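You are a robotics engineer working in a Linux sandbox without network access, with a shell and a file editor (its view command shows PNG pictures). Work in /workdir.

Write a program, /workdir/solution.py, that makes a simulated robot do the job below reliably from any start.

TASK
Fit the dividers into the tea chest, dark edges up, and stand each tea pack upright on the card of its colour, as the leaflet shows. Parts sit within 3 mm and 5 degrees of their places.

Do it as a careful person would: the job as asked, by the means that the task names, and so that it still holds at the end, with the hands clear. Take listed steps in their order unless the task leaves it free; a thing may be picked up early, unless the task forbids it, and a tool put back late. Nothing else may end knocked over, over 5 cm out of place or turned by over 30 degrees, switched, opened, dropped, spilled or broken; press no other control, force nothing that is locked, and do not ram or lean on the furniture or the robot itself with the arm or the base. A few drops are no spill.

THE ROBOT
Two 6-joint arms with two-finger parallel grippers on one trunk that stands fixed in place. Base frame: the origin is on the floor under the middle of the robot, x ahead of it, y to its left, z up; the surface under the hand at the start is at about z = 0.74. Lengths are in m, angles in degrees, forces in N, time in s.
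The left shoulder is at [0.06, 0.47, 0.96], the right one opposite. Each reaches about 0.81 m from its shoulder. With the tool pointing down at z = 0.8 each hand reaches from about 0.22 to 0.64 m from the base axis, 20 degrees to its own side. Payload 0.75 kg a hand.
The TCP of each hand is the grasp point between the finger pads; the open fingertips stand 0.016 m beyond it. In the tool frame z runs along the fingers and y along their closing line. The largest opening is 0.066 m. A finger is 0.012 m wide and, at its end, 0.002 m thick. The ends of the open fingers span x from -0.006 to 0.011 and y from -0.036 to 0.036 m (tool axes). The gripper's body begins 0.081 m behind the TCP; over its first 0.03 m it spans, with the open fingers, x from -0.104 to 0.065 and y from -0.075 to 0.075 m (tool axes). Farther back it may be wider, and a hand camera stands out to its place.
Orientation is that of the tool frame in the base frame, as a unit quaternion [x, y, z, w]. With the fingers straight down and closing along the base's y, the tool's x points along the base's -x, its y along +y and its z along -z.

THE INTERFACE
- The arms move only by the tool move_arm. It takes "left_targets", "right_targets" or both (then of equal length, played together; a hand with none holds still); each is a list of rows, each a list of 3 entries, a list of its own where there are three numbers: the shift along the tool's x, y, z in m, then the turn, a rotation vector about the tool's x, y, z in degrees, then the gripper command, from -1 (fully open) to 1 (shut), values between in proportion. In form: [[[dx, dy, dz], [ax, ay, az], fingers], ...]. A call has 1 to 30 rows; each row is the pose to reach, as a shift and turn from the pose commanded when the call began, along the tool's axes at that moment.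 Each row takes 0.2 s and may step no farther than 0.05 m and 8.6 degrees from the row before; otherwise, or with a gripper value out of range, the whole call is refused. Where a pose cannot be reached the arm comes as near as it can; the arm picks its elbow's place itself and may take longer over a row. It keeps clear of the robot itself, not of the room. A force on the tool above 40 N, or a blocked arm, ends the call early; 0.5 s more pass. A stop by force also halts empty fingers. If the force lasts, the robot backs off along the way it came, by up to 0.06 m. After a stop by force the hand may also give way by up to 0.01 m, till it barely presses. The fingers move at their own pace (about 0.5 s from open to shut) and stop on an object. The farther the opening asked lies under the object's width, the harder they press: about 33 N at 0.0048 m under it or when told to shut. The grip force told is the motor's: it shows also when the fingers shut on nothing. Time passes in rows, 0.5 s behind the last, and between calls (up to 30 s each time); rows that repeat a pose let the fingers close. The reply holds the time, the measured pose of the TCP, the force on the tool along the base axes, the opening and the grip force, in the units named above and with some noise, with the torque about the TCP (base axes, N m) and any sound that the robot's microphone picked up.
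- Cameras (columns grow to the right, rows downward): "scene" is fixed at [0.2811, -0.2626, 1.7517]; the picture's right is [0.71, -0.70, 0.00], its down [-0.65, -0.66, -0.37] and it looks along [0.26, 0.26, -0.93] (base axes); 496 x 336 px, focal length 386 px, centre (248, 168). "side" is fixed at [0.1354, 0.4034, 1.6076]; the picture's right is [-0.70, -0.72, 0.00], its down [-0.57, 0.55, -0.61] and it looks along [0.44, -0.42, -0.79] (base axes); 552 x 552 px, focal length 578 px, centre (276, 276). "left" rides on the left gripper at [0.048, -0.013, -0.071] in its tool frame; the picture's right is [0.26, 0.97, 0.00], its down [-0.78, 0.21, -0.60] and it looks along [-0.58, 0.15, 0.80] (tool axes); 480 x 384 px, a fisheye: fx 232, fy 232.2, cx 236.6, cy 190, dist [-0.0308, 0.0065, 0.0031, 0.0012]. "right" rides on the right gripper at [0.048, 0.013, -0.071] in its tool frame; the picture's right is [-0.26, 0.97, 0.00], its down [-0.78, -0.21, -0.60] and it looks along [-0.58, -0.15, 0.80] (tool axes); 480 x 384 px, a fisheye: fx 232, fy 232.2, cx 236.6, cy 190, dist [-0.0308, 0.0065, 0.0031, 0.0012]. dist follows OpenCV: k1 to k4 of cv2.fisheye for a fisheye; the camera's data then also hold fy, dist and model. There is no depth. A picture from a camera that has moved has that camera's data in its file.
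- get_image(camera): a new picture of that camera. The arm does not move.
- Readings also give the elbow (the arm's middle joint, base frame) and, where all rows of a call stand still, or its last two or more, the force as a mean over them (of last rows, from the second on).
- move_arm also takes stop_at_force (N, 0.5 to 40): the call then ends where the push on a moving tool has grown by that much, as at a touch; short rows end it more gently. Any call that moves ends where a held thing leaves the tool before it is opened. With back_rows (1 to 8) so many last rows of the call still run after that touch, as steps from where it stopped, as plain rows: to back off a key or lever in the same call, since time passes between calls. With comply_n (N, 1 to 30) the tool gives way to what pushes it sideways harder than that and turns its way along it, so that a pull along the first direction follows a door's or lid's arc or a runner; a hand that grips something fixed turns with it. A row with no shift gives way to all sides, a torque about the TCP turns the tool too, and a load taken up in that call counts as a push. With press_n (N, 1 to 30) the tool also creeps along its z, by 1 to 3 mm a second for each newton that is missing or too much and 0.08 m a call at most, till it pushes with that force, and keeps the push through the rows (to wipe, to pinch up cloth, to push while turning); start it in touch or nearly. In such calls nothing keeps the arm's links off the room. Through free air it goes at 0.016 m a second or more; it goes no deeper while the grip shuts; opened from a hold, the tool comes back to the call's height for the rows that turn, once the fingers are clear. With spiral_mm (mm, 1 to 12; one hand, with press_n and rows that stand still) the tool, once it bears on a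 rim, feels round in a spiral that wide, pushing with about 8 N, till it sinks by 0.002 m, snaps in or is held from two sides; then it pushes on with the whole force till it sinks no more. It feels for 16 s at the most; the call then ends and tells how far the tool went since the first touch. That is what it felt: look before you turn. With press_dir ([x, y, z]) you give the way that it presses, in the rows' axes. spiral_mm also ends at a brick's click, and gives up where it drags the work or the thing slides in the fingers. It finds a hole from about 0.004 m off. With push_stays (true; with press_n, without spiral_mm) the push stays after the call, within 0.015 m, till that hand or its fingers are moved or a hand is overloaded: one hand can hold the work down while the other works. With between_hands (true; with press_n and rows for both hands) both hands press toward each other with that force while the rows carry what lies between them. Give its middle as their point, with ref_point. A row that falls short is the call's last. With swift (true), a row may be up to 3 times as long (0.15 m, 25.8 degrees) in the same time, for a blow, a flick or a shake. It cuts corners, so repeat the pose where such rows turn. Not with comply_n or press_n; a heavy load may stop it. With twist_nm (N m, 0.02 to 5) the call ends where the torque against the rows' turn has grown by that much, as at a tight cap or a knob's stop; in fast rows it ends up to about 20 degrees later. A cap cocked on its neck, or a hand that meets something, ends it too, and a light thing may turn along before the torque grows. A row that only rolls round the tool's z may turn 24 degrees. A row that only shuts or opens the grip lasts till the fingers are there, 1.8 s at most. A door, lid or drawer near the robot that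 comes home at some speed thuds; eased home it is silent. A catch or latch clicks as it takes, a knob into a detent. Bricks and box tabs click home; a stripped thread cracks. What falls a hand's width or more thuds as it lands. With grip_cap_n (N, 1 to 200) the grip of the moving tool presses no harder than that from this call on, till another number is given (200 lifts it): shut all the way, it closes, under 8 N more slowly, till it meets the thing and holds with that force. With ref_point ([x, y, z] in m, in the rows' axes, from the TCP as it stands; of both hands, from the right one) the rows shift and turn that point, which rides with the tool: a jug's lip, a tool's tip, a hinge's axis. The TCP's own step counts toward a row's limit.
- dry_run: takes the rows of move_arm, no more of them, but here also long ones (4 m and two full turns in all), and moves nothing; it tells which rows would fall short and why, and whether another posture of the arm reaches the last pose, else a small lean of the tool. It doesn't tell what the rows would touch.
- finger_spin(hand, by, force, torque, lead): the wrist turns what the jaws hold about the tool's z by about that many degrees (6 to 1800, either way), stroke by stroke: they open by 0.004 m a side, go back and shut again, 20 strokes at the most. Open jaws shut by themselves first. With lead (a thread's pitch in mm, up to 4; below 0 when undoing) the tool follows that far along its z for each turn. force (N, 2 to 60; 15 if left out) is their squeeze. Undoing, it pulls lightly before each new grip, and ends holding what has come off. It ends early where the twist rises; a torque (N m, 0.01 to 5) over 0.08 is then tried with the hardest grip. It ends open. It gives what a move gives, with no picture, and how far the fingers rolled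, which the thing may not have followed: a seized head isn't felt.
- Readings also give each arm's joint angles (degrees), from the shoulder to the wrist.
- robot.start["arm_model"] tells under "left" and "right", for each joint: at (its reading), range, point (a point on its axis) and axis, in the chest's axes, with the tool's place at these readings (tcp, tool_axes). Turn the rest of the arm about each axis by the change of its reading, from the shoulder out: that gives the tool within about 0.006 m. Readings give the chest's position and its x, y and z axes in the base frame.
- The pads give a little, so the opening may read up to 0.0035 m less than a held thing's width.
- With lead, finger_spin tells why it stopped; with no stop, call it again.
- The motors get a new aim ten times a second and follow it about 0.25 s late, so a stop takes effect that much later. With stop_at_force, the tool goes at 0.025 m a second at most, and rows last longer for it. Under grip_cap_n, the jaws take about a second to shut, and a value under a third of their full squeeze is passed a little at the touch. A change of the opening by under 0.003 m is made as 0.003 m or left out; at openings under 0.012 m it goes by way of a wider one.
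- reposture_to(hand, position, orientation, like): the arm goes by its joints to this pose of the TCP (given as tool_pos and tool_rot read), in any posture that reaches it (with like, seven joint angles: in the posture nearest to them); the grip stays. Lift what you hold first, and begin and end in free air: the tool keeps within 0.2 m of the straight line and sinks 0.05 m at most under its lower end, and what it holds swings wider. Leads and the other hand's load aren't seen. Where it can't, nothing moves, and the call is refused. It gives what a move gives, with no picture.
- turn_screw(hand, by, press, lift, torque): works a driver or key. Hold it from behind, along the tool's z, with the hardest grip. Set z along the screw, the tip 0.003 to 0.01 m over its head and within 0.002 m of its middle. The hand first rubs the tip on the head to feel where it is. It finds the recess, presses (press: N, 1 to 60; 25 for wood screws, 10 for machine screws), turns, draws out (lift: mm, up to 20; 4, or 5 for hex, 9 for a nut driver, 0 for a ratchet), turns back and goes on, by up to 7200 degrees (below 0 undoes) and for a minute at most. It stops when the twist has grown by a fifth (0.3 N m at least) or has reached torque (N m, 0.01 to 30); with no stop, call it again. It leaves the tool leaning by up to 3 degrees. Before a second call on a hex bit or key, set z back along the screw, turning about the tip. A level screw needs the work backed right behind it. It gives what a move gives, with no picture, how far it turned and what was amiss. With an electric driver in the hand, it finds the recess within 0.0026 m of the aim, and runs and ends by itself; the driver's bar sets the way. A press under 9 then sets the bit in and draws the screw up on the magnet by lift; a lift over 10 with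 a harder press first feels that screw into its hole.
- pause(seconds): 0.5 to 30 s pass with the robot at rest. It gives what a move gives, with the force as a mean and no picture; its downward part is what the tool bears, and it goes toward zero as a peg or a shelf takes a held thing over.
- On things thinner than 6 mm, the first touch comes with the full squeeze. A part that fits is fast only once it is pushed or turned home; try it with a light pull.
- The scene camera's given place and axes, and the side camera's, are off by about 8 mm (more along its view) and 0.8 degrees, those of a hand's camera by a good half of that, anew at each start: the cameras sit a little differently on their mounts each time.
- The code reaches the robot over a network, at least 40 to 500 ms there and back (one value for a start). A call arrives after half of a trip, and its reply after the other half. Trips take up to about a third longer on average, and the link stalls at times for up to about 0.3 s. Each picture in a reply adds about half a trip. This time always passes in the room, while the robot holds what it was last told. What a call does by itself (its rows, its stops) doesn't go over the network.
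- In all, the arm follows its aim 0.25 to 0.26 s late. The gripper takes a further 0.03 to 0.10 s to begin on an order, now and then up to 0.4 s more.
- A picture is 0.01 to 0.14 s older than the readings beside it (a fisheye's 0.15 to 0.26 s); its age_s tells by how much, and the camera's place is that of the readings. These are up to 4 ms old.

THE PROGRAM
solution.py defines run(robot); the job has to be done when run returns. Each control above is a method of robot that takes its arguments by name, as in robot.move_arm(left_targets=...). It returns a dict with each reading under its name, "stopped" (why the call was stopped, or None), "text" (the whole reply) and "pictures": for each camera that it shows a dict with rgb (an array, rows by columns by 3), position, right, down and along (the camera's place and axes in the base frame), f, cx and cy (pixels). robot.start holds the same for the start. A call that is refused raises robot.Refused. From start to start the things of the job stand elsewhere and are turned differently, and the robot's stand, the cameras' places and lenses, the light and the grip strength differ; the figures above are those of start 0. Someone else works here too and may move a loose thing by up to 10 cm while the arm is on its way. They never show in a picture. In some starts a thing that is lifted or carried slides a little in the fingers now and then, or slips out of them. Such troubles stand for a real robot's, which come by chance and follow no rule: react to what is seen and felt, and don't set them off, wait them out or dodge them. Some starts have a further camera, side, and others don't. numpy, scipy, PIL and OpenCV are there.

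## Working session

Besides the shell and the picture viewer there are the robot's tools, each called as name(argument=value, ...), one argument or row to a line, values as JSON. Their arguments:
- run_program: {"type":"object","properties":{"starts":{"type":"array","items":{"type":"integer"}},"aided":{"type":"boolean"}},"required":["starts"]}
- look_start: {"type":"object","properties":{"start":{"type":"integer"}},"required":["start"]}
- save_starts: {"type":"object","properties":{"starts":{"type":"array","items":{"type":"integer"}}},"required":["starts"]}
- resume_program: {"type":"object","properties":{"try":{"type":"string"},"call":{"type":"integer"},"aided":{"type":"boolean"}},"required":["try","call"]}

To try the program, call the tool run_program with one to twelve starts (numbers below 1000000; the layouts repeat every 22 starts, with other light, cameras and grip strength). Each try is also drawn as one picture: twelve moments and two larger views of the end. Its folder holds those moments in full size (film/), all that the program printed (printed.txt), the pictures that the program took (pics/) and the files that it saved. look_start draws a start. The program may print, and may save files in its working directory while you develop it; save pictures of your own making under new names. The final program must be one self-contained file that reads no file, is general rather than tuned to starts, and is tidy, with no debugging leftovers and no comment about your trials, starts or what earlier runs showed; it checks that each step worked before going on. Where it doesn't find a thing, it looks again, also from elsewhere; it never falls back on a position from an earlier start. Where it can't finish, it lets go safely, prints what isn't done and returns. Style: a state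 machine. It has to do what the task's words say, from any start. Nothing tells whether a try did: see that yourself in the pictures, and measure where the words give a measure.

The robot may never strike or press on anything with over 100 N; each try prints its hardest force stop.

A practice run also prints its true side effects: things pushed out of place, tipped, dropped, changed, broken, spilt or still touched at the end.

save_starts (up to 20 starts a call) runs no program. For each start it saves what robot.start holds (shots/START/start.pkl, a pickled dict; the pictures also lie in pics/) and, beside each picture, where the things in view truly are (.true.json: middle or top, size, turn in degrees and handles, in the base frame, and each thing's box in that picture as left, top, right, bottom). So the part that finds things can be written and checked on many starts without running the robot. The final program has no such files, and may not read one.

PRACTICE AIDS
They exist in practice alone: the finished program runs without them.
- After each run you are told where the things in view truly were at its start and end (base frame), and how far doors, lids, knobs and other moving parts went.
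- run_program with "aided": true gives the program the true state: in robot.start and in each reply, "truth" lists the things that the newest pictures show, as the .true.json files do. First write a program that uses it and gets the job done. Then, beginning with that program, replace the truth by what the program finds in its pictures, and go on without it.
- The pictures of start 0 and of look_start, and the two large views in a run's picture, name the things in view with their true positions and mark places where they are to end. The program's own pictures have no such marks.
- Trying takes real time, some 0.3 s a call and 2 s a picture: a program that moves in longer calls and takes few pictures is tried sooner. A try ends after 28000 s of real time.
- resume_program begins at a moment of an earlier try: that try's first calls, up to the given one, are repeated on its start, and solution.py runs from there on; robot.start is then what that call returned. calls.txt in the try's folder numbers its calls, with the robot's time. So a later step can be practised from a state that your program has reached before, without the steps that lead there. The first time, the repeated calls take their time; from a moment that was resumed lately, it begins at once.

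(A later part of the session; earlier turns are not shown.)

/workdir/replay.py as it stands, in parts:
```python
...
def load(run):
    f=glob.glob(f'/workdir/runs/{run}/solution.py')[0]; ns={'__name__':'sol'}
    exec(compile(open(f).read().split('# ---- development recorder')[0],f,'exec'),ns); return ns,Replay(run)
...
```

run_program(
  starts=[91,97,98,99,100,101,102,103,104,105,106,107],
  aided=true,
)

```text
start 91: the program ran to its end; ended at 676 s after 414 calls; force stops 0; side effects: none; picture: runs/042_start91/film.png
truly, at the start (base frame, m): long divider middle [0.55, 0.304, 0.773], turned -76.0 degrees; short divider middle [0.375, 0.26, 0.773], turned -76.0 degrees; short divider middle [0.433, 0.275, 0.773], turned -76.0 degrees; short divider middle [0.492, 0.289, 0.773], turned -76.0 degrees; black tea pack middle [0.645, -0.385, 0.785], turned -76.0 degrees; blue tea pack middle [0.51, -0.248, 0.785], turned -80.0 degrees; green tea pack middle [0.727, -0.282, 0.785], turned -80.0 degrees; yellow tea pack middle [0.546, -0.408, 0.785], turned -77.0 degrees; red tea pack middle [0.609, -0.225, 0.785], turned -79.0 degrees; orange tea pack middle [0.708, -0.202, 0.785], turned -78.0 degrees; purple tea pack middle [0.528, -0.328, 0.785], turned -75.0 degrees; white tea pack middle [0.627, -0.305, 0.785], turned -74.0 degrees; cocoa drink box middle [0.402, -0.869, 0.757], turned 15.0 degrees; raisin box middle [0.524, -0.841, 0.75], turned 11.0 degrees; cheese pack middle [0.636, -0.816, 0.75], turned 14.0 degrees; tea chest middle [0.518, -0.027, 0.77], turned -77.0 degrees
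truly, at the end (base frame, m): long divider middle [0.515, -0.028, 0.774], turned -94.0 degrees; short divider middle [0.518, 0.02, 0.774], turned -3.0 degrees; short divider middle [0.512, -0.076, 0.774], turned -4.0 degrees; short divider middle [0.515, -0.029, 0.774], turned -4.0 degrees; black tea pack middle [0.558, 0.041, 0.792], turned -94.0 degrees; blue tea pack middle [0.554, -0.007, 0.792], turned -94.0 degrees; green tea pack middle [0.551, -0.055, 0.792], turned -92.0 degrees; yellow tea pack middle [0.548, -0.103, 0.792], turned -94.0 degrees; red tea pack middle [0.48, 0.046, 0.792], turned -93.0 degrees; orange tea pack middle [0.477, -0.003, 0.792], turned -93.0 degrees; purple tea pack middle [0.473, -0.049, 0.792], turned -93.0 degrees; white tea pack middle [0.471, -0.098, 0.792], turned -93.0 degrees; breakfast tray middle [0.293, 0.711, 0.749], turned -77.0 degrees

start 97: the program ran to its end; ended at 865 s after 452 calls; force stops 0; side effects: none; picture: runs/042_start97/film.png
truly, at the start (base frame, m): long divider middle [0.635, 0.322, 0.773], turned -94.0 degrees; short divider middle [0.455, 0.333, 0.773], turned -94.0 degrees; short divider middle [0.515, 0.329, 0.773], turned -94.0 degrees; short divider middle [0.575, 0.326, 0.773], turned -94.0 degrees; black tea pack middle [0.536, -0.364, 0.785], turned -92.0 degrees; blue tea pack middle [0.442, -0.195, 0.785], turned -96.0 degrees; green tea pack middle [0.642, -0.287, 0.785], turned -96.0 degrees; yellow tea pack middle [0.434, -0.359, 0.785], turned -93.0 degrees; red tea pack middle [0.544, -0.2, 0.785], turned -95.0 degrees; orange tea pack middle [0.646, -0.205, 0.785], turned -94.0 degrees; purple tea pack middle [0.438, -0.277, 0.785], turned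 -91.0 degrees; white tea pack middle [0.559, -0.303, 0.785], turned 85.0 degrees; tea chest middle [0.509, 0.015, 0.77], turned -93.0 degrees; divider holder middle [0.545, 0.328, 0.753], turned -94.0 degrees; divider tray middle [0.565, 0.326, 0.746], turned -94.0 degrees; tea tray middle [0.54, -0.282, 0.746], turned -93.0 degrees
truly, at the end (base frame, m): long divider middle [0.499, 0.009, 0.774], turned -79.0 degrees; short divider middle [0.49, 0.057, 0.774], turned 11.0 degrees; short divider middle [0.508, -0.038, 0.774], turned 11.0 degrees; short divider middle [0.499, 0.009, 0.774], turned 11.0 degrees; black tea pack middle [0.523, 0.087, 0.792], turned -79.0 degrees; blue tea pack middle [0.532, 0.041, 0.792], turned -80.0 degrees; green tea pack middle [0.542, -0.007, 0.792], turned -79.0 degrees; yellow tea pack middle [0.55, -0.055, 0.792], turned -80.0 degrees; red tea pack middle [0.447, 0.072, 0.792], turned -79.0 degrees; orange tea pack middle [0.456, 0.026, 0.792], turned -79.0 degrees; purple tea pack middle [0.465, -0.02, 0.792], turned -79.0 degrees; white tea pack middle [0.473, -0.068, 0.792], turned 100.0 degrees; cocoa drink box middle [0.171, -0.765, 0.757], turned -1.0 degrees; raisin box middle [0.296, -0.771, 0.75], turned -5.0 degrees; cheese pack middle [0.411, -0.777, 0.75], turned -2.0 degrees; breakfast tray middle [0.492, 0.786, 0.749], turned -93.0 degrees

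start 98: the program ran to its end; ended at 633 s after 418 calls; force stops 0; side effects: none; picture: runs/042_start98/film.png
truly, at the start (base frame, m): long divider middle [0.63, 0.312, 0.773], turned -87.0 degrees; short divider middle [0.45, 0.303, 0.773], turned -87.0 degrees; short divider middle [0.51, 0.306, 0.773], turned -87.0 degrees; short divider middle [0.57, 0.309, 0.773], turned -87.0 degrees; black tea pack middle [0.593, -0.362, 0.785], turned -86.0 degrees; blue tea pack middle [0.483, -0.204, 0.785], turned -90.0 degrees; green tea pack middle [0.691, -0.275, 0.785], turned -90.0 degrees; yellow tea pack middle [0.491, -0.367, 0.785], turned -87.0 degrees; red tea pack middle [0.585, -0.199, 0.785], turned -89.0 degrees; orange tea pack middle [0.687, -0.194, 0.785], turned -88.0 degrees; purple tea pack middle [0.487, -0.285, 0.785], turned -85.0 degrees; white tea pack middle [0.6, -0.274, 0.785], turned -102.0 degrees; cocoa drink box middle [0.269, -0.797, 0.757], turned 5.0 degrees; raisin box middle [0.394, -0.791, 0.75], turned 1.0 degrees; cheese pack middle [0.509, -0.785, 0.75], turned 4.0 degrees; divider holder middle [0.54, 0.308, 0.753], turned -87.0 degrees
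truly, at the end (base frame, m): long divider middle [0.528, 0.009, 0.774], turned -83.0 degrees; short divider middle [0.521, 0.057, 0.774], turned 7.0 degrees; short divider middle [0.534, -0.038, 0.774], turned 7.0 degrees; short divider middle [0.528, 0.009, 0.774], turned 8.0 degrees; black tea pack middle [0.557, 0.086, 0.792], turned -83.0 degrees; blue tea pack middle [0.564, 0.037, 0.792], turned -82.0 degrees; green tea pack middle [0.57, -0.01, 0.792], turned -83.0 degrees; yellow tea pack middle [0.576, -0.057, 0.792], turned -83.0 degrees; red tea pack middle [0.48, 0.074, 0.792], turned -82.0 degrees; orange tea pack middle [0.485, 0.028, 0.792], turned -82.0 degrees; purple tea pack middle [0.492, -0.021, 0.792], turned -82.0 degrees; white tea pack middle [0.499, -0.067, 0.792], turned -83.0 degrees; cocoa drink box middle [0.269, -0.797, 0.757], turned 5.0 degrees; raisin box middle [0.394, -0.791, 0.75], turned 1.0 degrees; breakfast tray middle [0.437, 0.778, 0.749], turned -87.0 degrees; cheese pack middle [0.509, -0.785, 0.75], turned 4.0 degrees

start 99: the program ran to its end; ended at 758 s after 430 calls; force stops 0; side effects: none; picture: runs/042_start99/film.png
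truly, at the start (base frame, m): long divider middle [0.602, 0.33, 0.773], turned -87.0 degrees; short divider middle [0.422, 0.321, 0.773], turned -87.0 degrees; short divider middle [0.482, 0.324, 0.773], turned -87.0 degrees; short divider middle [0.542, 0.327, 0.773], turned -87.0 degrees; black tea pack middle [0.56, -0.344, 0.785], turned -87.0 degrees; blue tea pack middle [0.453, -0.183, 0.785], turned -91.0 degrees; green tea pack middle [0.659, -0.259, 0.785], turned -91.0 degrees; yellow tea pack middle [0.458, -0.347, 0.785], turned -88.0 degrees; red tea pack middle [0.555, -0.18, 0.785], turned -90.0 degrees; orange tea pack middle [0.657, -0.177, 0.785], turned -89.0 degrees; purple tea pack middle [0.455, -0.265, 0.785], turned -86.0 degrees; white tea pack middle [0.557, -0.262, 0.785], turned -85.0 degrees; raisin box middle [0.368, -0.773, 0.75], turned 1.0 degrees; cocoa drink box middle [0.243, -0.78, 0.757], turned 5.0 degrees; cheese pack middle [0.483, -0.767, 0.75], turned 4.0 degrees; divider holder middle [0.512, 0.326, 0.753], turned -87.0 degrees
truly, at the end (base frame, m): long divider middle [0.494, 0.02, 0.774], turned -76.0 degrees; short divider middle [0.483, 0.067, 0.774], turned 14.0 degrees; short divider middle [0.506, -0.026, 0.774], turned 14.0 degrees; short divider middle [0.495, 0.02, 0.774], turned 14.0 degrees; black tea pack middle [0.515, 0.098, 0.792], turned -76.0 degrees; blue tea pack middle [0.528, 0.052, 0.792], turned -76.0 degrees; green tea pack middle [0.538, 0.005, 0.792], turned -76.0 degrees; yellow tea pack middle [0.548, -0.041, 0.792], turned -76.0 degrees; red tea pack middle [0.439, 0.08, 0.792], turned -76.0 degrees; orange tea pack middle [0.452, 0.034, 0.792], turned -76.0 degrees; purple tea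 pack middle [0.462, -0.012, 0.792], turned -76.0 degrees; white tea pack middle [0.473, -0.058, 0.792], turned -76.0 degrees; cocoa drink box middle [0.243, -0.78, 0.757], turned 5.0 degrees; raisin box middle [0.368, -0.773, 0.75], turned 1.0 degrees; breakfast tray middle [0.408, 0.796, 0.749], turned -87.0 degrees; cheese pack middle [0.483, -0.767, 0.75], turned 4.0 degrees

start 100: the program ran to its end; ended at 684 s after 415 calls; force stops 0; side effects: none; picture: runs/042_start100/film.png
truly, at the start (base frame, m): long divider middle [0.628, 0.264, 0.773], turned -93.0 degrees; short divider middle [0.448, 0.273, 0.773], turned -93.0 degrees; short divider middle [0.508, 0.27, 0.773], turned -93.0 degrees; short divider middle [0.568, 0.267, 0.773], turned -93.0 degrees; black tea pack middle [0.523, -0.404, 0.785], turned -92.0 degrees; blue tea pack middle [0.429, -0.235, 0.785], turned -96.0 degrees; green tea pack middle [0.629, -0.327, 0.785], turned -96.0 degrees; yellow tea pack middle [0.421, -0.399, 0.785], turned -93.0 degrees; red tea pack middle [0.531, -0.24, 0.785], turned -95.0 degrees; orange tea pack middle [0.633, -0.245, 0.785], turned -94.0 degrees; purple tea pack middle [0.425, -0.317, 0.785], turned -91.0 degrees; white tea pack middle [0.551, -0.334, 0.785], turned -167.0 degrees; tea chest middle [0.497, -0.025, 0.77], turned -93.0 degrees; divider holder middle [0.538, 0.268, 0.753], turned -93.0 degrees; divider tray middle [0.558, 0.267, 0.746], turned -93.0 degrees
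truly, at the end (base frame, m): long divider middle [0.494, -0.022, 0.774], turned -90.0 degrees; short divider middle [0.494, 0.027, 0.774], turned 0.0 degrees; short divider middle [0.494, -0.07, 0.774], turned 0.0 degrees; short divider middle [0.494, -0.022, 0.774], turned 0.0 degrees; black tea pack middle [0.533, 0.051, 0.792], turned -90.0 degrees; blue tea pack middle [0.533, 0.004, 0.792], turned -90.0 degrees; green tea pack middle [0.533, -0.046, 0.792], turned -91.0 degrees; yellow tea pack middle [0.532, -0.094, 0.792], turned 90.0 degrees; red tea pack middle [0.456, 0.051, 0.792], turned -90.0 degrees; orange tea pack middle [0.456, 0.002, 0.792], turned -90.0 degrees; purple tea pack middle [0.453, -0.045, 0.792], turned -90.0 degrees; white tea pack middle [0.454, -0.094, 0.792], turned -90.0 degrees; cocoa drink box middle [0.156, -0.803, 0.757], turned -1.0 degrees; raisin box middle [0.281, -0.81, 0.75], turned -5.0 degrees; cheese pack middle [0.396, -0.816, 0.75], turned -2.0 degrees; breakfast tray middle [0.483, 0.747, 0.749], turned -93.0 degrees

start 101: the program ran to its end; ended at 714 s after 438 calls; force stops 0; side effects: none; picture: runs/042_start101/film.png
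truly, at the start (base frame, m): long divider middle [0.639, 0.325, 0.773], turned -90.0 degrees; short divider middle [0.459, 0.326, 0.773], turned -90.0 degrees; short divider middle [0.519, 0.326, 0.773], turned -90.0 degrees; short divider middle [0.579, 0.326, 0.773], turned -90.0 degrees; black tea pack middle [0.574, -0.383, 0.785], turned -89.0 degrees; blue tea pack middle [0.472, -0.219, 0.785], turned -93.0 degrees; green tea pack middle [0.676, -0.301, 0.785], turned -93.0 degrees; yellow tea pack middle [0.472, -0.383, 0.785], turned -90.0 degrees; red tea pack middle [0.574, -0.219, 0.785], turned -92.0 degrees; orange tea pack middle [0.676, -0.219, 0.785], turned -91.0 degrees; purple tea pack middle [0.472, -0.301, 0.785], turned -88.0 degrees; white tea pack middle [0.574, -0.301, 0.785], turned -87.0 degrees; tea chest middle [0.529, -0.006, 0.77], turned -90.0 degrees; tea tray middle [0.574, -0.301, 0.746], turned -90.0 degrees
truly, at the end (base frame, m): long divider middle [0.529, -0.01, 0.774], turned -85.0 degrees; short divider middle [0.525, 0.037, 0.774], turned 5.0 degrees; short divider middle [0.533, -0.059, 0.774], turned 5.0 degrees; short divider middle [0.53, -0.011, 0.774], turned 5.0 degrees; black tea pack middle [0.561, 0.064, 0.792], turned -84.0 degrees; blue tea pack middle [0.566, 0.017, 0.792], turned -85.0 degrees; green tea pack middle [0.572, -0.031, 0.792], turned -86.0 degrees; yellow tea pack middle [0.575, -0.079, 0.792], turned -85.0 degrees; red tea pack middle [0.484, 0.057, 0.792], turned -85.0 degrees; orange tea pack middle [0.488, 0.01, 0.792], turned -85.0 degrees; purple tea pack middle [0.491, -0.038, 0.792], turned -85.0 degrees; white tea pack middle [0.498, -0.087, 0.792], turned -85.0 degrees; cocoa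 drink box middle [0.228, -0.8, 0.757], turned 2.0 degrees; raisin box middle [0.353, -0.801, 0.75], turned -2.0 degrees; cheese pack middle [0.468, -0.801, 0.75], turned 1.0 degrees; breakfast tray middle [0.476, 0.764, 0.749], turned -90.0 degrees

start 102: the program ran to its end; ended at 686 s after 465 calls; force stops 0; side effects: none; picture: runs/042_start102/film.png
truly, at the start (base frame, m): long divider middle [0.607, 0.258, 0.773], turned -81.0 degrees; short divider middle [0.429, 0.23, 0.773], turned -81.0 degrees; short divider middle [0.489, 0.239, 0.773], turned -81.0 degrees; short divider middle [0.548, 0.249, 0.773], turned -81.0 degrees; black tea pack middle [0.646, -0.454, 0.785], turned -80.0 degrees; blue tea pack middle [0.52, -0.307, 0.785], turned -84.0 degrees; green tea pack middle [0.734, -0.357, 0.785], turned -84.0 degrees; yellow tea pack middle [0.545, -0.469, 0.785], turned -81.0 degrees; red tea pack middle [0.621, -0.291, 0.785], turned -83.0 degrees; orange tea pack middle [0.722, -0.276, 0.785], turned -82.0 degrees; purple tea pack middle [0.532, -0.388, 0.785], turned -79.0 degrees; white tea pack middle [0.64, -0.388, 0.785], turned 93.0 degrees; divider holder middle [0.518, 0.244, 0.753], turned -81.0 degrees; tea chest middle [0.544, -0.088, 0.77], turned -81.0 degrees; divider tray middle [0.538, 0.247, 0.746], turned -81.0 degrees
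truly, at the end (base frame, m): long divider middle [0.545, -0.067, 0.774], turned -100.0 degrees; short divider middle [0.553, -0.02, 0.774], turned -10.0 degrees; short divider middle [0.537, -0.115, 0.774], turned -10.0 degrees; short divider middle [0.545, -0.068, 0.774], turned -10.0 degrees; black tea pack middle [0.596, -0.004, 0.792], turned -100.0 degrees; blue tea pack middle [0.587, -0.05, 0.792], turned -100.0 degrees; green tea pack middle [0.578, -0.098, 0.792], turned -100.0 degrees; yellow tea pack middle [0.57, -0.145, 0.792], turned -100.0 degrees; red tea pack middle [0.519, 0.009, 0.792], turned -99.0 degrees; orange tea pack middle [0.512, -0.038, 0.792], turned -99.0 degrees; purple tea pack middle [0.502, -0.084, 0.792], turned -100.0 degrees; white tea pack middle [0.493, -0.131, 0.792], turned 81.0 degrees; breakfast tray middle [0.374, 0.665, 0.749], turned -81.0 degrees; cocoa drink box middle [0.368, -0.919, 0.757], turned 11.0 degrees

start 103: the program ran to its end; ended at 653 s after 404 calls; force stops 0; side effects: none; picture: runs/042_start103/film.png
truly, at the start (base frame, m): long divider middle [0.63, 0.307, 0.773], turned -91.0 degrees; short divider middle [0.45, 0.31, 0.773], turned -91.0 degrees; short divider middle [0.51, 0.309, 0.773], turned -91.0 degrees; short divider middle [0.57, 0.308, 0.773], turned -91.0 degrees; black tea pack middle [0.53, -0.398, 0.785], turned -92.0 degrees; blue tea pack middle [0.437, -0.229, 0.785], turned -96.0 degrees; green tea pack middle [0.636, -0.322, 0.785], turned -96.0 degrees; yellow tea pack middle [0.428, -0.393, 0.785], turned -93.0 degrees; red tea pack middle [0.538, -0.235, 0.785], turned -95.0 degrees; orange tea pack middle [0.64, -0.24, 0.785],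 turned -94.0 degrees; purple tea pack middle [0.432, -0.311, 0.785], turned -91.0 degrees; white tea pack middle [0.541, -0.325, 0.785], turned 96.0 degrees; tea chest middle [0.505, -0.02, 0.77], turned -93.0 degrees; tea tray middle [0.534, -0.317, 0.746], turned -93.0 degrees
truly, at the end (base frame, m): long divider middle [0.505, -0.015, 0.774], turned -88.0 degrees; short divider middle [0.503, 0.033, 0.774], turned 2.0 degrees; short divider middle [0.507, -0.063, 0.774], turned 2.0 degrees; short divider middle [0.505, -0.016, 0.774], turned 2.0 degrees; black tea pack middle [0.541, 0.057, 0.792], turned -88.0 degrees; blue tea pack middle [0.543, 0.01, 0.792], turned -88.0 degrees; green tea pack middle [0.545, -0.039, 0.792], turned -88.0 degrees; yellow tea pack middle [0.546, -0.086, 0.792], turned -88.0 degrees; red tea pack middle [0.462, 0.055, 0.792], turned -88.0 degrees; orange tea pack middle [0.466, 0.006, 0.792], turned -87.0 degrees; purple tea pack middle [0.466, -0.041, 0.792], turned -87.0 degrees; white tea pack middle [0.468, -0.089, 0.792], turned 93.0 degrees; cocoa drink box middle [0.163, -0.797, 0.757], turned -1.0 degrees; raisin box middle [0.287, -0.804, 0.75], turned -5.0 degrees; cheese pack middle [0.402, -0.81, 0.75], turned -2.0 degrees; breakfast tray middle [0.492, 0.752, 0.749], turned -93.0 degrees

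start 104: the program ran to its end; ended at 635 s after 420 calls; force stops 0; side effects: none; picture: runs/042_start104/film.png
truly, at the start (base frame, m): long divider middle [0.615, 0.227, 0.773], turned -91.0 degrees; short divider middle [0.435, 0.229, 0.773], turned -91.0 degrees; short divider middle [0.495, 0.228, 0.773], turned -91.0 degrees; short divider middle [0.555, 0.228, 0.773], turned -91.0 degrees; black tea pack middle [0.539, -0.444, 0.785], turned -90.0 degrees; blue tea pack middle [0.438, -0.279, 0.785], turned -94.0 degrees; green tea pack middle [0.642, -0.363, 0.785], turned -94.0 degrees; yellow tea pack middle [0.437, -0.443, 0.785], turned -91.0 degrees; red tea pack middle [0.54, -0.28, 0.785], turned -93.0 degrees; orange tea pack middle [0.642, -0.281, 0.785], turned -92.0 degrees; purple tea pack middle [0.438, -0.361, 0.785], turned -89.0 degrees; white tea pack middle [0.548, -0.346, 0.785], turned -102.0 degrees; tea chest middle [0.497, -0.067, 0.77], turned -91.0 degrees; divider holder middle [0.525, 0.228, 0.753], turned -91.0 degrees; divider tray middle [0.545, 0.228, 0.746], turned -91.0 degrees; tea tray middle [0.54, -0.362, 0.746], turned -91.0 degrees
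truly, at the end (base frame, m): long divider middle [0.492, -0.065, 0.774], turned -105.0 degrees; short divider middle [0.504, -0.018, 0.774], turned -14.0 degrees; short divider middle [0.48, -0.111, 0.774], turned -15.0 degrees; short divider middle [0.492, -0.065, 0.774], turned -14.0 degrees; black tea pack middle [0.547, -0.004, 0.792], turned -104.0 degrees; blue tea pack middle [0.535, -0.05, 0.792], turned -104.0 degrees; green tea pack middle [0.522, -0.098, 0.792], turned -105.0 degrees; yellow tea pack middle [0.51, -0.144, 0.792], turned -105.0 degrees; red tea pack middle [0.472, 0.014, 0.792], turned -104.0 degrees; orange tea pack middle [0.459, -0.032, 0.792], turned -103.0 degrees; purple tea pack middle [0.448, -0.078, 0.792], turned -104.0 degrees; white tea pack middle [0.436, -0.124, 0.792], turned -105.0 degrees; cocoa drink box middle [0.19, -0.859, 0.757], turned 1.0 degrees; raisin box middle [0.315, -0.86, 0.75], turned -3.0 degrees; breakfast tray middle [0.45, 0.704, 0.749], turned -91.0 degrees; cheese pack middle [0.43, -0.861, 0.75], turned 0.0 degrees

start 105: the program ran to its end; ended at 736 s after 459 calls; force stops 0; side effects: none; picture: runs/042_start105/film.png
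truly, at the start (base frame, m): long divider middle [0.698, 0.231, 0.773], turned -106.0 degrees; short divider middle [0.525, 0.281, 0.773], turned -106.0 degrees; short divider middle [0.583, 0.264, 0.773], turned -106.0 degrees; short divider middle [0.641, 0.248, 0.773], turned -106.0 degrees; black tea pack middle [0.46, -0.368, 0.785], turned -107.0 degrees; blue tea pack middle [0.413, -0.181, 0.785], turned -111.0 degrees; green tea pack middle [0.582, -0.322, 0.785], turned -111.0 degrees; yellow tea pack middle [0.363, -0.337, 0.785], turned -108.0 degrees; red tea pack middle [0.51, -0.212, 0.785], turned -110.0 degrees; orange tea pack middle [0.607, -0.244, 0.785], turned -109.0 degrees; purple tea pack middle [0.388, -0.259, 0.785], turned -106.0 degrees; white tea pack middle [0.479, -0.301, 0.785], turned 71.0 degrees; tea tray middle [0.485, -0.29, 0.746], turned -108.0 degrees; tea chest middle [0.527, 0.003, 0.77], turned -105.0 degrees; breakfast tray middle [0.672, 0.761, 0.749], turned -105.0 degrees
truly, at the end (base frame, m): long divider middle [0.526, 0.005, 0.774], turned -87.0 degrees; short divider middle [0.523, 0.053, 0.774], turned 3.0 degrees; short divider middle [0.529, -0.043, 0.774], turned 3.0 degrees; short divider middle [0.527, 0.004, 0.774], turned 3.0 degrees; black tea pack middle [0.561, 0.077, 0.792], turned -87.0 degrees; blue tea pack middle [0.563, 0.03, 0.792], turned -87.0 degrees; green tea pack middle [0.566, -0.017, 0.792], turned -87.0 degrees; yellow tea pack middle [0.569, -0.066, 0.792], turned -87.0 degrees; red tea pack middle [0.483, 0.075, 0.792], turned -86.0 degrees; orange tea pack middle [0.487, 0.025, 0.792], turned -87.0 degrees; purple tea pack middle [0.488, -0.022, 0.792], turned -87.0 degrees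; white tea pack middle [0.491, -0.07, 0.792], turned 93.0 degrees; raisin box middle [0.154, -0.721, 0.75], turned -17.0 degrees; cheese pack middle [0.265, -0.75, 0.75], turned -14.0 degrees; cocoa drink box middle [0.033, -0.689, 0.757], turned -13.0 degrees

start 106: the program ran to its end; ended at 588 s after 387 calls; force stops 0; side effects: none; picture: runs/042_start106/film.png
truly, at the start (base frame, m): long divider middle [0.609, 0.248, 0.773], turned -89.0 degrees; short divider middle [0.429, 0.243, 0.773], turned -89.0 degrees; short divider middle [0.489, 0.245, 0.773], turned -89.0 degrees; short divider middle [0.549, 0.247, 0.773], turned -89.0 degrees; black tea pack middle [0.552, -0.451, 0.785], turned -89.0 degrees; blue tea pack middle [0.449, -0.288, 0.785], turned -93.0 degrees; green tea pack middle [0.654, -0.369, 0.785], turned -93.0 degrees; yellow tea pack middle [0.45, -0.452, 0.785], turned -90.0 degrees; red tea pack middle [0.551, -0.287, 0.785], turned -92.0 degrees; orange tea pack middle [0.653, -0.287, 0.785], turned -91.0 degrees; purple tea pack middle [0.45, -0.37, 0.785], turned -88.0 degrees; white tea pack middle [0.552, -0.369, 0.785], turned -87.0 degrees; tea chest middle [0.505, -0.074, 0.77], turned -90.0 degrees; tea tray middle [0.552, -0.369, 0.746], turned -90.0 degrees; divider holder middle [0.519, 0.246, 0.753], turned -89.0 degrees
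truly, at the end (base frame, m): long divider middle [0.506, -0.056, 0.774], turned -107.0 degrees; short divider middle [0.52, -0.011, 0.774], turned -16.0 degrees; short divider middle [0.492, -0.103, 0.774], turned -17.0 degrees; short divider middle [0.506, -0.057, 0.774], turned -17.0 degrees; black tea pack middle [0.564, 0.001, 0.792], turned -107.0 degrees; blue tea pack middle [0.551, -0.044, 0.792], turned -107.0 degrees; green tea pack middle [0.537, -0.091, 0.792], turned -107.0 degrees; yellow tea pack middle [0.521, -0.137, 0.792], turned -108.0 degrees; red tea pack middle [0.49, 0.023, 0.792], turned -107.0 degrees; orange tea pack middle [0.474, -0.023, 0.792], turned -107.0 degrees; purple tea pack middle [0.462, -0.068, 0.792], turned -107.0 degrees; white tea pack middle [0.446, -0.114, 0.792], turned -106.0 degrees; cocoa drink box middle [0.209, -0.871, 0.757], turned 2.0 degrees; breakfast tray middle [0.446, 0.695, 0.749], turned -90.0 degrees; raisin box middle [0.334, -0.87, 0.75], turned -2.0 degrees; cheese pack middle [0.449, -0.87, 0.75], turned 1.0 degrees

start 107: the program ran to its end; ended at 631 s after 411 calls; force stops 0; side effects: none; picture: runs/042_start107/film.png
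truly, at the start (base frame, m): long divider middle [0.66, 0.284, 0.773], turned -97.0 degrees; short divider middle [0.481, 0.306, 0.773], turned -97.0 degrees; short divider middle [0.541, 0.299, 0.773], turned -97.0 degrees; short divider middle [0.6, 0.291, 0.773], turned -97.0 degrees; black tea pack middle [0.537, -0.412, 0.785], turned -94.0 degrees; blue tea pack middle [0.45, -0.24, 0.785], turned -98.0 degrees; green tea pack middle [0.646, -0.339, 0.785], turned -98.0 degrees; yellow tea pack middle [0.436, -0.403, 0.785], turned -95.0 degrees; red tea pack middle [0.551, -0.248, 0.785], turned -97.0 degrees; orange tea pack middle [0.653, -0.257, 0.785], turned -96.0 degrees; purple tea pack middle [0.443, -0.321, 0.785], turned -93.0 degrees; white tea pack middle [0.544, -0.33, 0.785], turned -92.0 degrees; raisin box middle [0.283, -0.81, 0.75], turned -7.0 degrees; cheese pack middle [0.397, -0.819, 0.75], turned -4.0 degrees; cocoa drink box middle [0.158, -0.799, 0.757], turned -3.0 degrees; tea chest middle [0.524, -0.032, 0.77], turned -95.0 degrees
truly, at the end (base frame, m): long divider middle [0.524, -0.026, 0.774], turned -92.0 degrees; short divider middle [0.526, 0.022, 0.774], turned -2.0 degrees; short divider middle [0.522, -0.074, 0.774], turned -2.0 degrees; short divider middle [0.524, -0.026, 0.774], turned -2.0 degrees; black tea pack middle [0.565, 0.044, 0.792], turned -91.0 degrees; blue tea pack middle [0.563, -0.003, 0.792], turned -92.0 degrees; green tea pack middle [0.563, -0.051, 0.792], turned -92.0 degrees; yellow tea pack middle [0.56, -0.099, 0.792], turned -93.0 degrees; red tea pack middle [0.486, 0.047, 0.792], turned -91.0 degrees; orange tea pack middle [0.486, -0.001, 0.792], turned -92.0 degrees; purple tea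 pack middle [0.483, -0.048, 0.792], turned -91.0 degrees; white tea pack middle [0.482, -0.096, 0.792], turned -93.0 degrees; cocoa drink box middle [0.158, -0.799, 0.757], turned -3.0 degrees; raisin box middle [0.283, -0.81, 0.75], turned -7.0 degrees; cheese pack middle [0.397, -0.819, 0.75], turned -4.0 degrees; breakfast tray middle [0.535, 0.74, 0.749], turned -95.0 degrees
```

```bash
cd /workdir && cat trall.sh endcheck.py; cat > ends.py <<'EOF'
"""exact end errors from the last truth entries in aided dev logs"""
import sys,pickle,glob,numpy as np
for run in sorted(glob.glob(f'runs/{sys.argv[1]}_*')):
    L=pickle.load(open(run+'/log.pkl','rb'))
    last=None
    for n,k,r in L:
        if isinstance(r,dict) and r.get('truth'):
            names=[t['name'] for t in r['truth']]
            if 'tea chest' in names and sum('tea pack' in n for n in names)==8: last=r['truth']
    print(run, last and last[0])
    break
EOF
python3 ends.py 042
```

```text
#!/bin/bash
# trall.sh NNN: trace all tries of a run, two at a time
cd /workdir; ls runs | grep "^$1" | OMP_NUM_THREADS=1 OPENBLAS_NUM_THREADS=1 xargs -P2 -n1 python3 trace.py > /dev/null
"""stdin: start: 4 divider yaws | 12 x,y pairs (mm) as the run prints them"""
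import sys,numpy as np
np.set_printoptions(suppress=True,precision=1,linewidth=200)
C=np.array([(x,k*48) for x in(39,-39) for k in(1.5,.5,-.5,-1.5)]); A=[]
for line in sys.stdin:
    name,rest=line.split(':'); y,p=rest.split('|'); y=np.array(y.split(),float)+(90,0,0,0); p=np.array(p.split(),float).reshape(12,2)
    a=np.radians(y.mean()); R=np.array([[np.cos(a),np.sin(a)],[-np.sin(a),np.cos(a)]])
    e=(p[4:]-p[:4].mean(0))@R.T-C; A.append(e); print(name,np.linalg.norm(e,axis=1))
A=np.array(A); print('mean',A.mean(0).T,'sd',A.std(0).T,sep='\n')
runs/042_start100 {'name': 'long divider', 'centre': [0.494, -0.022, 0.774], 'size': [0.191, 0.008, 0.046], 'yaw': -90.0, 'tilt': 0, 'foot_top_z': [0.751, 0.797]}
```

```bash
cd /workdir && cat > ends.py <<'EOF'
"""end errors from the last truth entries in aided dev logs"""
import sys,pickle,glob,numpy as np
np.set_printoptions(suppress=True,precision=1,linewidth=200)
C=np.array([(x,k*48) for x in(39,-39) for k in(1.5,.5,-.5,-1.5)]); A=[]
cols='black blue green yellow red orange purple white'.split()
for pre in sys.argv[1:]:
  for run in sorted(glob.glob(f'runs/{pre}_*')):
    L=pickle.load(open(run+'/log.pkl','rb')); full=[]
    for n,k,r in L:
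        if isinstance(r,dict) and r.get('truth'):
            names=[t['name'] for t in r['truth']]
            if sum('divider' in n and 'long' in n or 'short' in n for n in names)>=2 and sum('tea pack' in n for n in names)==8: full.append(r['truth'])
    T=full[-1]; D=[t for t in T if t['name'] in('long divider','short divider')]
    yaw=np.mean([(t['yaw']+45)%90-45 for t in D]+[(t['yaw']+45)%90-45 for t in T if t['name']=='tea chest'])
    a=np.radians(yaw); R=np.array([[np.cos(a),np.sin(a)],[-np.sin(a),np.cos(a)]])
    d=np.array([t['centre'][:2] for t in D])*1000@R.T
    P=np.array([[t for t in T if t['name']==c+' tea pack'][0]['centre'] for c in cols])*1000; p=P[:,:2]@R.T
    d[:,1]-=48*np.round((d[:,1]-p[:,1].mean())/48)
    e=p-d.mean(0)-C
    if abs(e).max()<8: A.append(e)
    print(run,len(D),np.linalg.norm(e,axis=1),set(P[:,2]))
A=np.array(A); print('mean',A.mean(0).T,'sd',A.std(0).T,sep='\n')
EOF
python3 ends.py 042 037
```

```text
runs/042_start100 4 [0.8 1.8 0.2 1.  1.2 1.  2.1 1. ] {np.float64(792.0)}
runs/042_start101 4 [0.9 0.4 1.8 0.6 0.6 0.4 1.5 1.7] {np.float64(792.0)}
runs/042_start102 4 [0.6 0.9 1.2 0.9 1.2 1.5 0.6 1.3] {np.float64(792.0)}
runs/042_start103 4 [1.2 0.2 1.1 0.5 1.5 1.6 1.  0.7] {np.float64(792.0)}
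runs/042_start104 4 [1.1 1.5 1.8 1.7 0.8 1.3 0.3 0.7] {np.float64(792.0)}
runs/042_start105 4 [1.7 1.2 0.5 0.9 0.7 1.9 0.9 0.8] {np.float64(792.0)}
runs/042_start106 4 [0.1 1.2 0.6 1.6 0.7 1.6 0.6 2. ] {np.float64(792.0)}
runs/042_start107 4 [0.8 0.9 0.9 0.6 1.6 0.4 1.3 0.8] {np.float64(792.0)}
runs/042_start91 4 [0.6 1.5 1.4 1.3 0.8 1.4 1.6 0.6] {np.float64(792.0)}
runs/042_start97 4 [0.7 1.  0.2 1.4 0.5 0.6 1.8 1.7] {np.float64(792.0)}
runs/042_start98 4 [0.5 1.1 0.6 0.5 1.8 1.  1.5 0.9] {np.float64(792.0)}
runs/042_start99 4 [1.5 1.8 1.4 1.9 0.7 1.2 0.7 1.5] {np.float64(792.0)}
runs/037_start70 4 [0.4 0.5 0.8 1.  2.  1.7 0.5 1.6] {np.float64(792.0)}
runs/037_start80 4 [1.1 0.9 1.9 2.9 0.8 1.7 0.6 2.7] {np.float64(792.0)}
runs/037_start82 4 [0.5 0.9 1.3 1.2 1.1 1.  1.2 0.9] {np.float64(792.0)}
runs/037_start88 4 [1.6 0.7 0.7 2.1 1.2 1.4 1.5 2.4] {np.float64(792.0)}
runs/037_start89 4 [0.7 0.2 1.4 0.4 1.1 1.4 1.5 1.1] {np.float64(792.0)}
runs/037_start90 4 [1.3 0.3 1.4 2.  0.6 0.6 1.6 1.8] {np.float64(792.0)}
runs/037_start91 4 [188.8 123.9  82.  131.7  63.  161.8  45.7  68.5] {np.float64(785.0)}
runs/037_start92 4 [0.6 0.4 1.2 1.5 1.  1.2 1.4 1.8] {np.float64(792.0)}
runs/037_start93 4 [1.6 1.  2.  1.3 1.6 0.4 0.3 0.4] {np.float64(792.0)}
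runs/037_start94 4 [0.4 0.7 1.2 1.4 0.3 0.6 1.4 1.4] {np.float64(792.0)}
runs/037_start95 4 [1.2 0.2 0.9 1.5 0.6 0.9 1.2 1.1] {np.float64(792.0)}
runs/037_start96 4 [1.5 1.2 0.8 1.5 0.1 1.  1.2 1.4] {np.float64(792.0)}
mean
[[-0.3 -0.2 -0.  -1.  -0.3  0.1 -0.8 -0.5]
 [-0.3  0.1 -0.1 -0.1 -0.3 -0.2  0.2  0.4]]
sd
[[0.5 0.6 0.8 0.9 0.7 0.9 0.6 1. ]
 [0.8 0.8 0.9 0.5 0.6 0.8 0.7 0.8]]
```

```bash
cd /workdir && cat > ends2.py <<'EOF'
"""pack errors over time, from truth entries that hold the chest"""
import sys,pickle,glob,numpy as np
np.set_printoptions(suppress=True,precision=1,linewidth=200)
C=np.array([(x,k*48) for x in(39,-39) for k in(1.5,.5,-.5,-1.5)])
cols='black blue green yellow red orange purple white'.split()
for run in sys.argv[1:]:
    L=pickle.load(open(f'runs/{run}/log.pkl','rb')); prev=None
    for i,(n,k,r) in enumerate(L):
        if isinstance(r,dict) and r.get('truth'):
            T={t['name']:t for t in r['truth']}
            if 'tea chest' in T and all(c+' tea pack' in T for c in cols):
                ch=T['tea chest']; a=np.radians(ch['yaw']+90); R=np.array([[np.cos(a),np.sin(a)],[-np.sin(a),np.cos(a)]])
                P=np.array([T[c+' tea pack']['centre'][:2] for c in cols]); e=1000*(P-ch['centre'][:2])@R.T-C
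                if abs(e).max()<8 and (prev is None or abs(e-prev).max()>0.01): print(run,i,ch['centre'],ch['yaw'],'\n',e.T); prev=e
EOF
python3 ends2.py 037_start80 037_start88; grep -n "check_part\|error" runs/037_start80/trace.txt | tail -30 | cut -c1-200
```

```text
037_start80 369 [0.333, -0.039, 0.77] -88.0 
 [[ 1.5 -0.2  1.1 -0.5  0.5  1.8  0.1  0.5]
 [-0.4 -0.3 -2.4 -0.4 -0.6  0.3 -0.7  0.3]]
037_start80 370 [0.333, -0.039, 0.77] -88.0 
 [[ 1.5 -0.2  1.1 -0.5  0.5  1.8  0.1 -0.6]
 [-0.4 -0.3 -2.4 -0.4 -0.6  0.3 -0.7 -0.7]]
037_start80 372 [0.333, -0.039, 0.77] -88.0 
 [[ 1.5 -0.2  1.1 -0.5  0.5  1.8  0.1  0.4]
 [-0.4 -0.3 -2.4 -0.4 -0.6  0.3 -0.7 -1.7]]
037_start80 374 [0.333, -0.039, 0.77] -88.0 
 [[ 1.5 -0.2  1.1 -0.5  0.5  1.8  0.1 -1.6]
 [-0.4 -0.3 -2.4 -0.4 -0.6  0.3 -0.7 -1.6]]
037_start80 376 [0.333, -0.039, 0.77] -88.0 
 [[ 1.5 -0.2  1.1 -0.5  0.5  1.8  0.1 -0.6]
 [-0.4 -0.3 -2.4 -0.4 -0.6  0.3 -0.7 -0.7]]
037_start80 377 [0.333, -0.039, 0.77] -88.0 
 [[ 1.5 -0.2  1.1 -0.5  0.5  1.8  0.1  1.5]
 [-0.4 -0.3 -2.4 -0.4 -0.6  0.3 -0.7  0.3]]
037_start80 378 [0.333, -0.039, 0.77] -88.0 
 [[ 1.5 -0.2  1.1 -0.5  0.5  1.8  0.1 -0.6]
 [-0.4 -0.3 -2.4 -0.4 -0.6  0.3 -0.7 -1.7]]
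037_start80 379 [0.333, -0.039, 0.77] -88.0 
 [[ 1.5 -0.2  1.1 -0.5  0.5  1.8  0.1 -0.6]
 [-0.4 -0.3 -2.4 -0.4 -0.6  0.3 -0.7 -0.7]]
037_start80 380 [0.333, -0.039, 0.77] -88.0 
 [[ 1.5 -0.2  1.1 -0.5  0.5  1.8  0.1 -0.5]
 [-0.4 -0.3 -2.4 -0.4 -0.6  0.3 -0.7  0.3]]
037_start80 397 [0.333, -0.039, 0.77] -88.0 
 [[ 1.5 -0.2  2.1 -0.5  0.5  1.8  0.1 -0.5]
 [-0.4 -0.3 -3.4 -0.4 -0.6  0.3 -0.7  0.3]]
037_start80 398 [0.333, -0.039, 0.77] -88.0 
 [[ 1.5 -0.2 -1.8 -0.5  0.5  1.8  0.1 -0.5]
 [-0.4 -0.3 -0.3 -0.4 -0.6  0.3 -0.7  0.3]]
037_start80 400 [0.333, -0.039, 0.77] -88.0 
 [[ 1.5 -0.2  0.2 -0.5  0.5  1.8  0.1 -0.5]
 [-0.4 -0.3  0.6 -0.4 -0.6  0.3 -0.7  0.3]]
037_start80 402 [0.333, -0.039, 0.77] -88.0 
 [[ 1.5 -0.2  1.2 -0.5  0.5  1.8  0.1 -0.5]
 [-0.4 -0.3  0.6 -0.4 -0.6  0.3 -0.7  0.3]]
037_start80 403 [0.333, -0.039, 0.77] -88.0 
 [[ 1.5 -0.2  0.2 -0.5  0.5  1.8  0.1 -0.5]
 [-0.4 -0.3 -0.4 -0.4 -0.6  0.3 -0.7  0.3]]
037_start80 404 [0.333, -0.039, 0.77] -88.0 
 [[ 1.5 -0.2  0.2 -0.5  0.5  1.8  0.1 -0.5]
 [-0.4 -0.3  0.6 -0.4 -0.6  0.3 -0.7  0.3]]
037_start80 422 [0.543, -0.066, 0.77] -100.0 
 [[ 1.1 -0.6 -0.5 -2.8 -0.1  1.1 -0.4 -2.3]
 [ 0.1  0.   1.3 -0.8  0.3  0.8 -0.2  0.8]]
037_start88 403 [0.331, -0.021, 0.77] -89.0 
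 [[-0.7  0.4 -1.4 -0.2 -0.8  1.4 -0.4 -0.3]
 [-0.7  0.3  1.3  0.3 -1.3  0.7 -1.3 -1.3]]
037_start88 404 [0.331, -0.021, 0.77] -89.0 
 [[-0.7  0.4 -1.4 -0.2 -0.8  1.4 -0.4  0.7]
 [-0.7  0.3  1.3  0.3 -1.3  0.7 -1.3 -2.3]]
037_start88 406 [0.331, -0.021, 0.77] -89.0 
 [[-0.7  0.4 -1.4 -0.2 -0.8  1.4 -0.4  0.7]
 [-0.7  0.3  1.3  0.3 -1.3  0.7 -1.3 -0.3]]
037_start88 407 [0.331, -0.021, 0.77] -89.0 
 [[-0.7  0.4 -1.4 -0.2 -0.8  1.4 -0.4 -0.3]
 [-0.7  0.3  1.3  0.3 -1.3  0.7 -1.3 -1.3]]
037_start88 409 [0.331, -0.021, 0.77] -89.0 
 [[-0.7  0.4 -1.4 -0.2 -0.8  1.4 -0.4 -0.3]
 [-0.7  0.3  1.3  0.3 -1.3  0.7 -1.3 -0.3]]
037_start88 411 [0.331, -0.021, 0.77] -89.0 
 [[-0.7  0.4 -1.4 -0.2 -0.8  1.4 -0.4  1.7]
 [-0.7  0.3  1.3  0.3 -1.3  0.7 -1.3  0.6]]
037_start88 413 [0.331, -0.021, 0.77] -89.0 
 [[-0.7  0.4 -1.4 -0.2 -0.8  1.4 -0.4  1.7]
 [-0.7  0.3  1.3  0.3 -1.3  0.7 -1.3 -1.4]]
037_start88 414 [0.331, -0.021, 0.77] -89.0 
 [[-0.7  0.4 -1.4 -0.2 -0.8  1.4 -0.4  0.7]
 [-0.7  0.3  1.3  0.3 -1.3  0.7 -1.3 -1.3]]
037_start88 416 [0.331, -0.021, 0.77] -89.0 
 [[-0.7  0.4 -1.4 -0.2 -0.8  1.4 -0.4  0.7]
 [-0.7  0.3  1.3  0.3 -1.3  0.7 -1.3 -0.3]]
037_start88 417 [0.331, -0.021, 0.77] -89.0 
 [[-0.7  0.4 -1.4 -0.2 -0.8  1.4 -0.4 -0.3]
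 [-0.7  0.3  1.3  0.3 -1.3  0.7 -1.3  0.7]]
037_start88 433 [0.331, -0.021, 0.77] -89.0 
 [[-0.7  0.4 -1.4 -0.2 -0.8  1.4 -0.4 -0.3]
 [-0.7  0.3 -0.7  0.3 -1.3  0.7 -1.3  0.7]]
037_start88 434 [0.331, -0.021, 0.77] -89.0 
 [[-0.7  0.4 -0.4 -0.2 -0.8  1.4 -0.4 -0.3]
 [-0.7  0.3 -0.7  0.3 -1.3  0.7 -1.3  0.7]]
037_start88 436 [0.331, -0.021, 0.77] -89.0 
 [[-0.7  0.4 -0.4 -0.2 -0.8  1.4 -0.4 -0.3]
 [-0.7  0.3  0.3  0.3 -1.3  0.7 -1.3  0.7]]
037_start88 437 [0.331, -0.021, 0.77] -89.0 
 [[-0.7  0.4 -0.4 -0.2 -0.8  1.4 -0.4 -0.3]
 [-0.7  0.3 -0.7  0.3 -1.3  0.7 -1.3  0.7]]
037_start88 438 [0.331, -0.021, 0.77] -89.0 
 [[-0.7  0.4  0.6 -0.2 -0.8  1.4 -0.4 -0.3]
 [-0.7  0.3 -1.7  0.3 -1.3  0.7 -1.3  0.7]]
037_start88 439 [0.331, -0.021, 0.77] -89.0 
 [[-0.7  0.4  2.6 -0.2 -0.8  1.4 -0.4 -0.3]
 [-0.7  0.3  1.3  0.3 -1.3  0.7 -1.3  0.7]]
037_start88 441 [0.331, -0.021, 0.77] -89.0 
 [[-0.7  0.4  1.6 -0.2 -0.8  1.4 -0.4 -0.3]
 [-0.7  0.3  0.3  0.3 -1.3  0.7 -1.3  0.7]]
037_start88 442 [0.331, -0.021, 0.77] -89.0 
 [[-0.7  0.4  0.6 -0.2 -0.8  1.4 -0.4 -0.3]
 [-0.7  0.3  0.3  0.3 -1.3  0.7 -1.3  0.7]]
037_start88 460 [0.514, -0.014, 0.77] -88.0 
 [[-0.5 -0.2  0.2 -1.5 -0.6  0.8 -0.9 -1.5]
 [-2.3 -1.3 -0.4 -0.4 -1.6  0.3 -1.6  0.4]]grep: runs/037_start80/trace.txt: No such file or directory
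```

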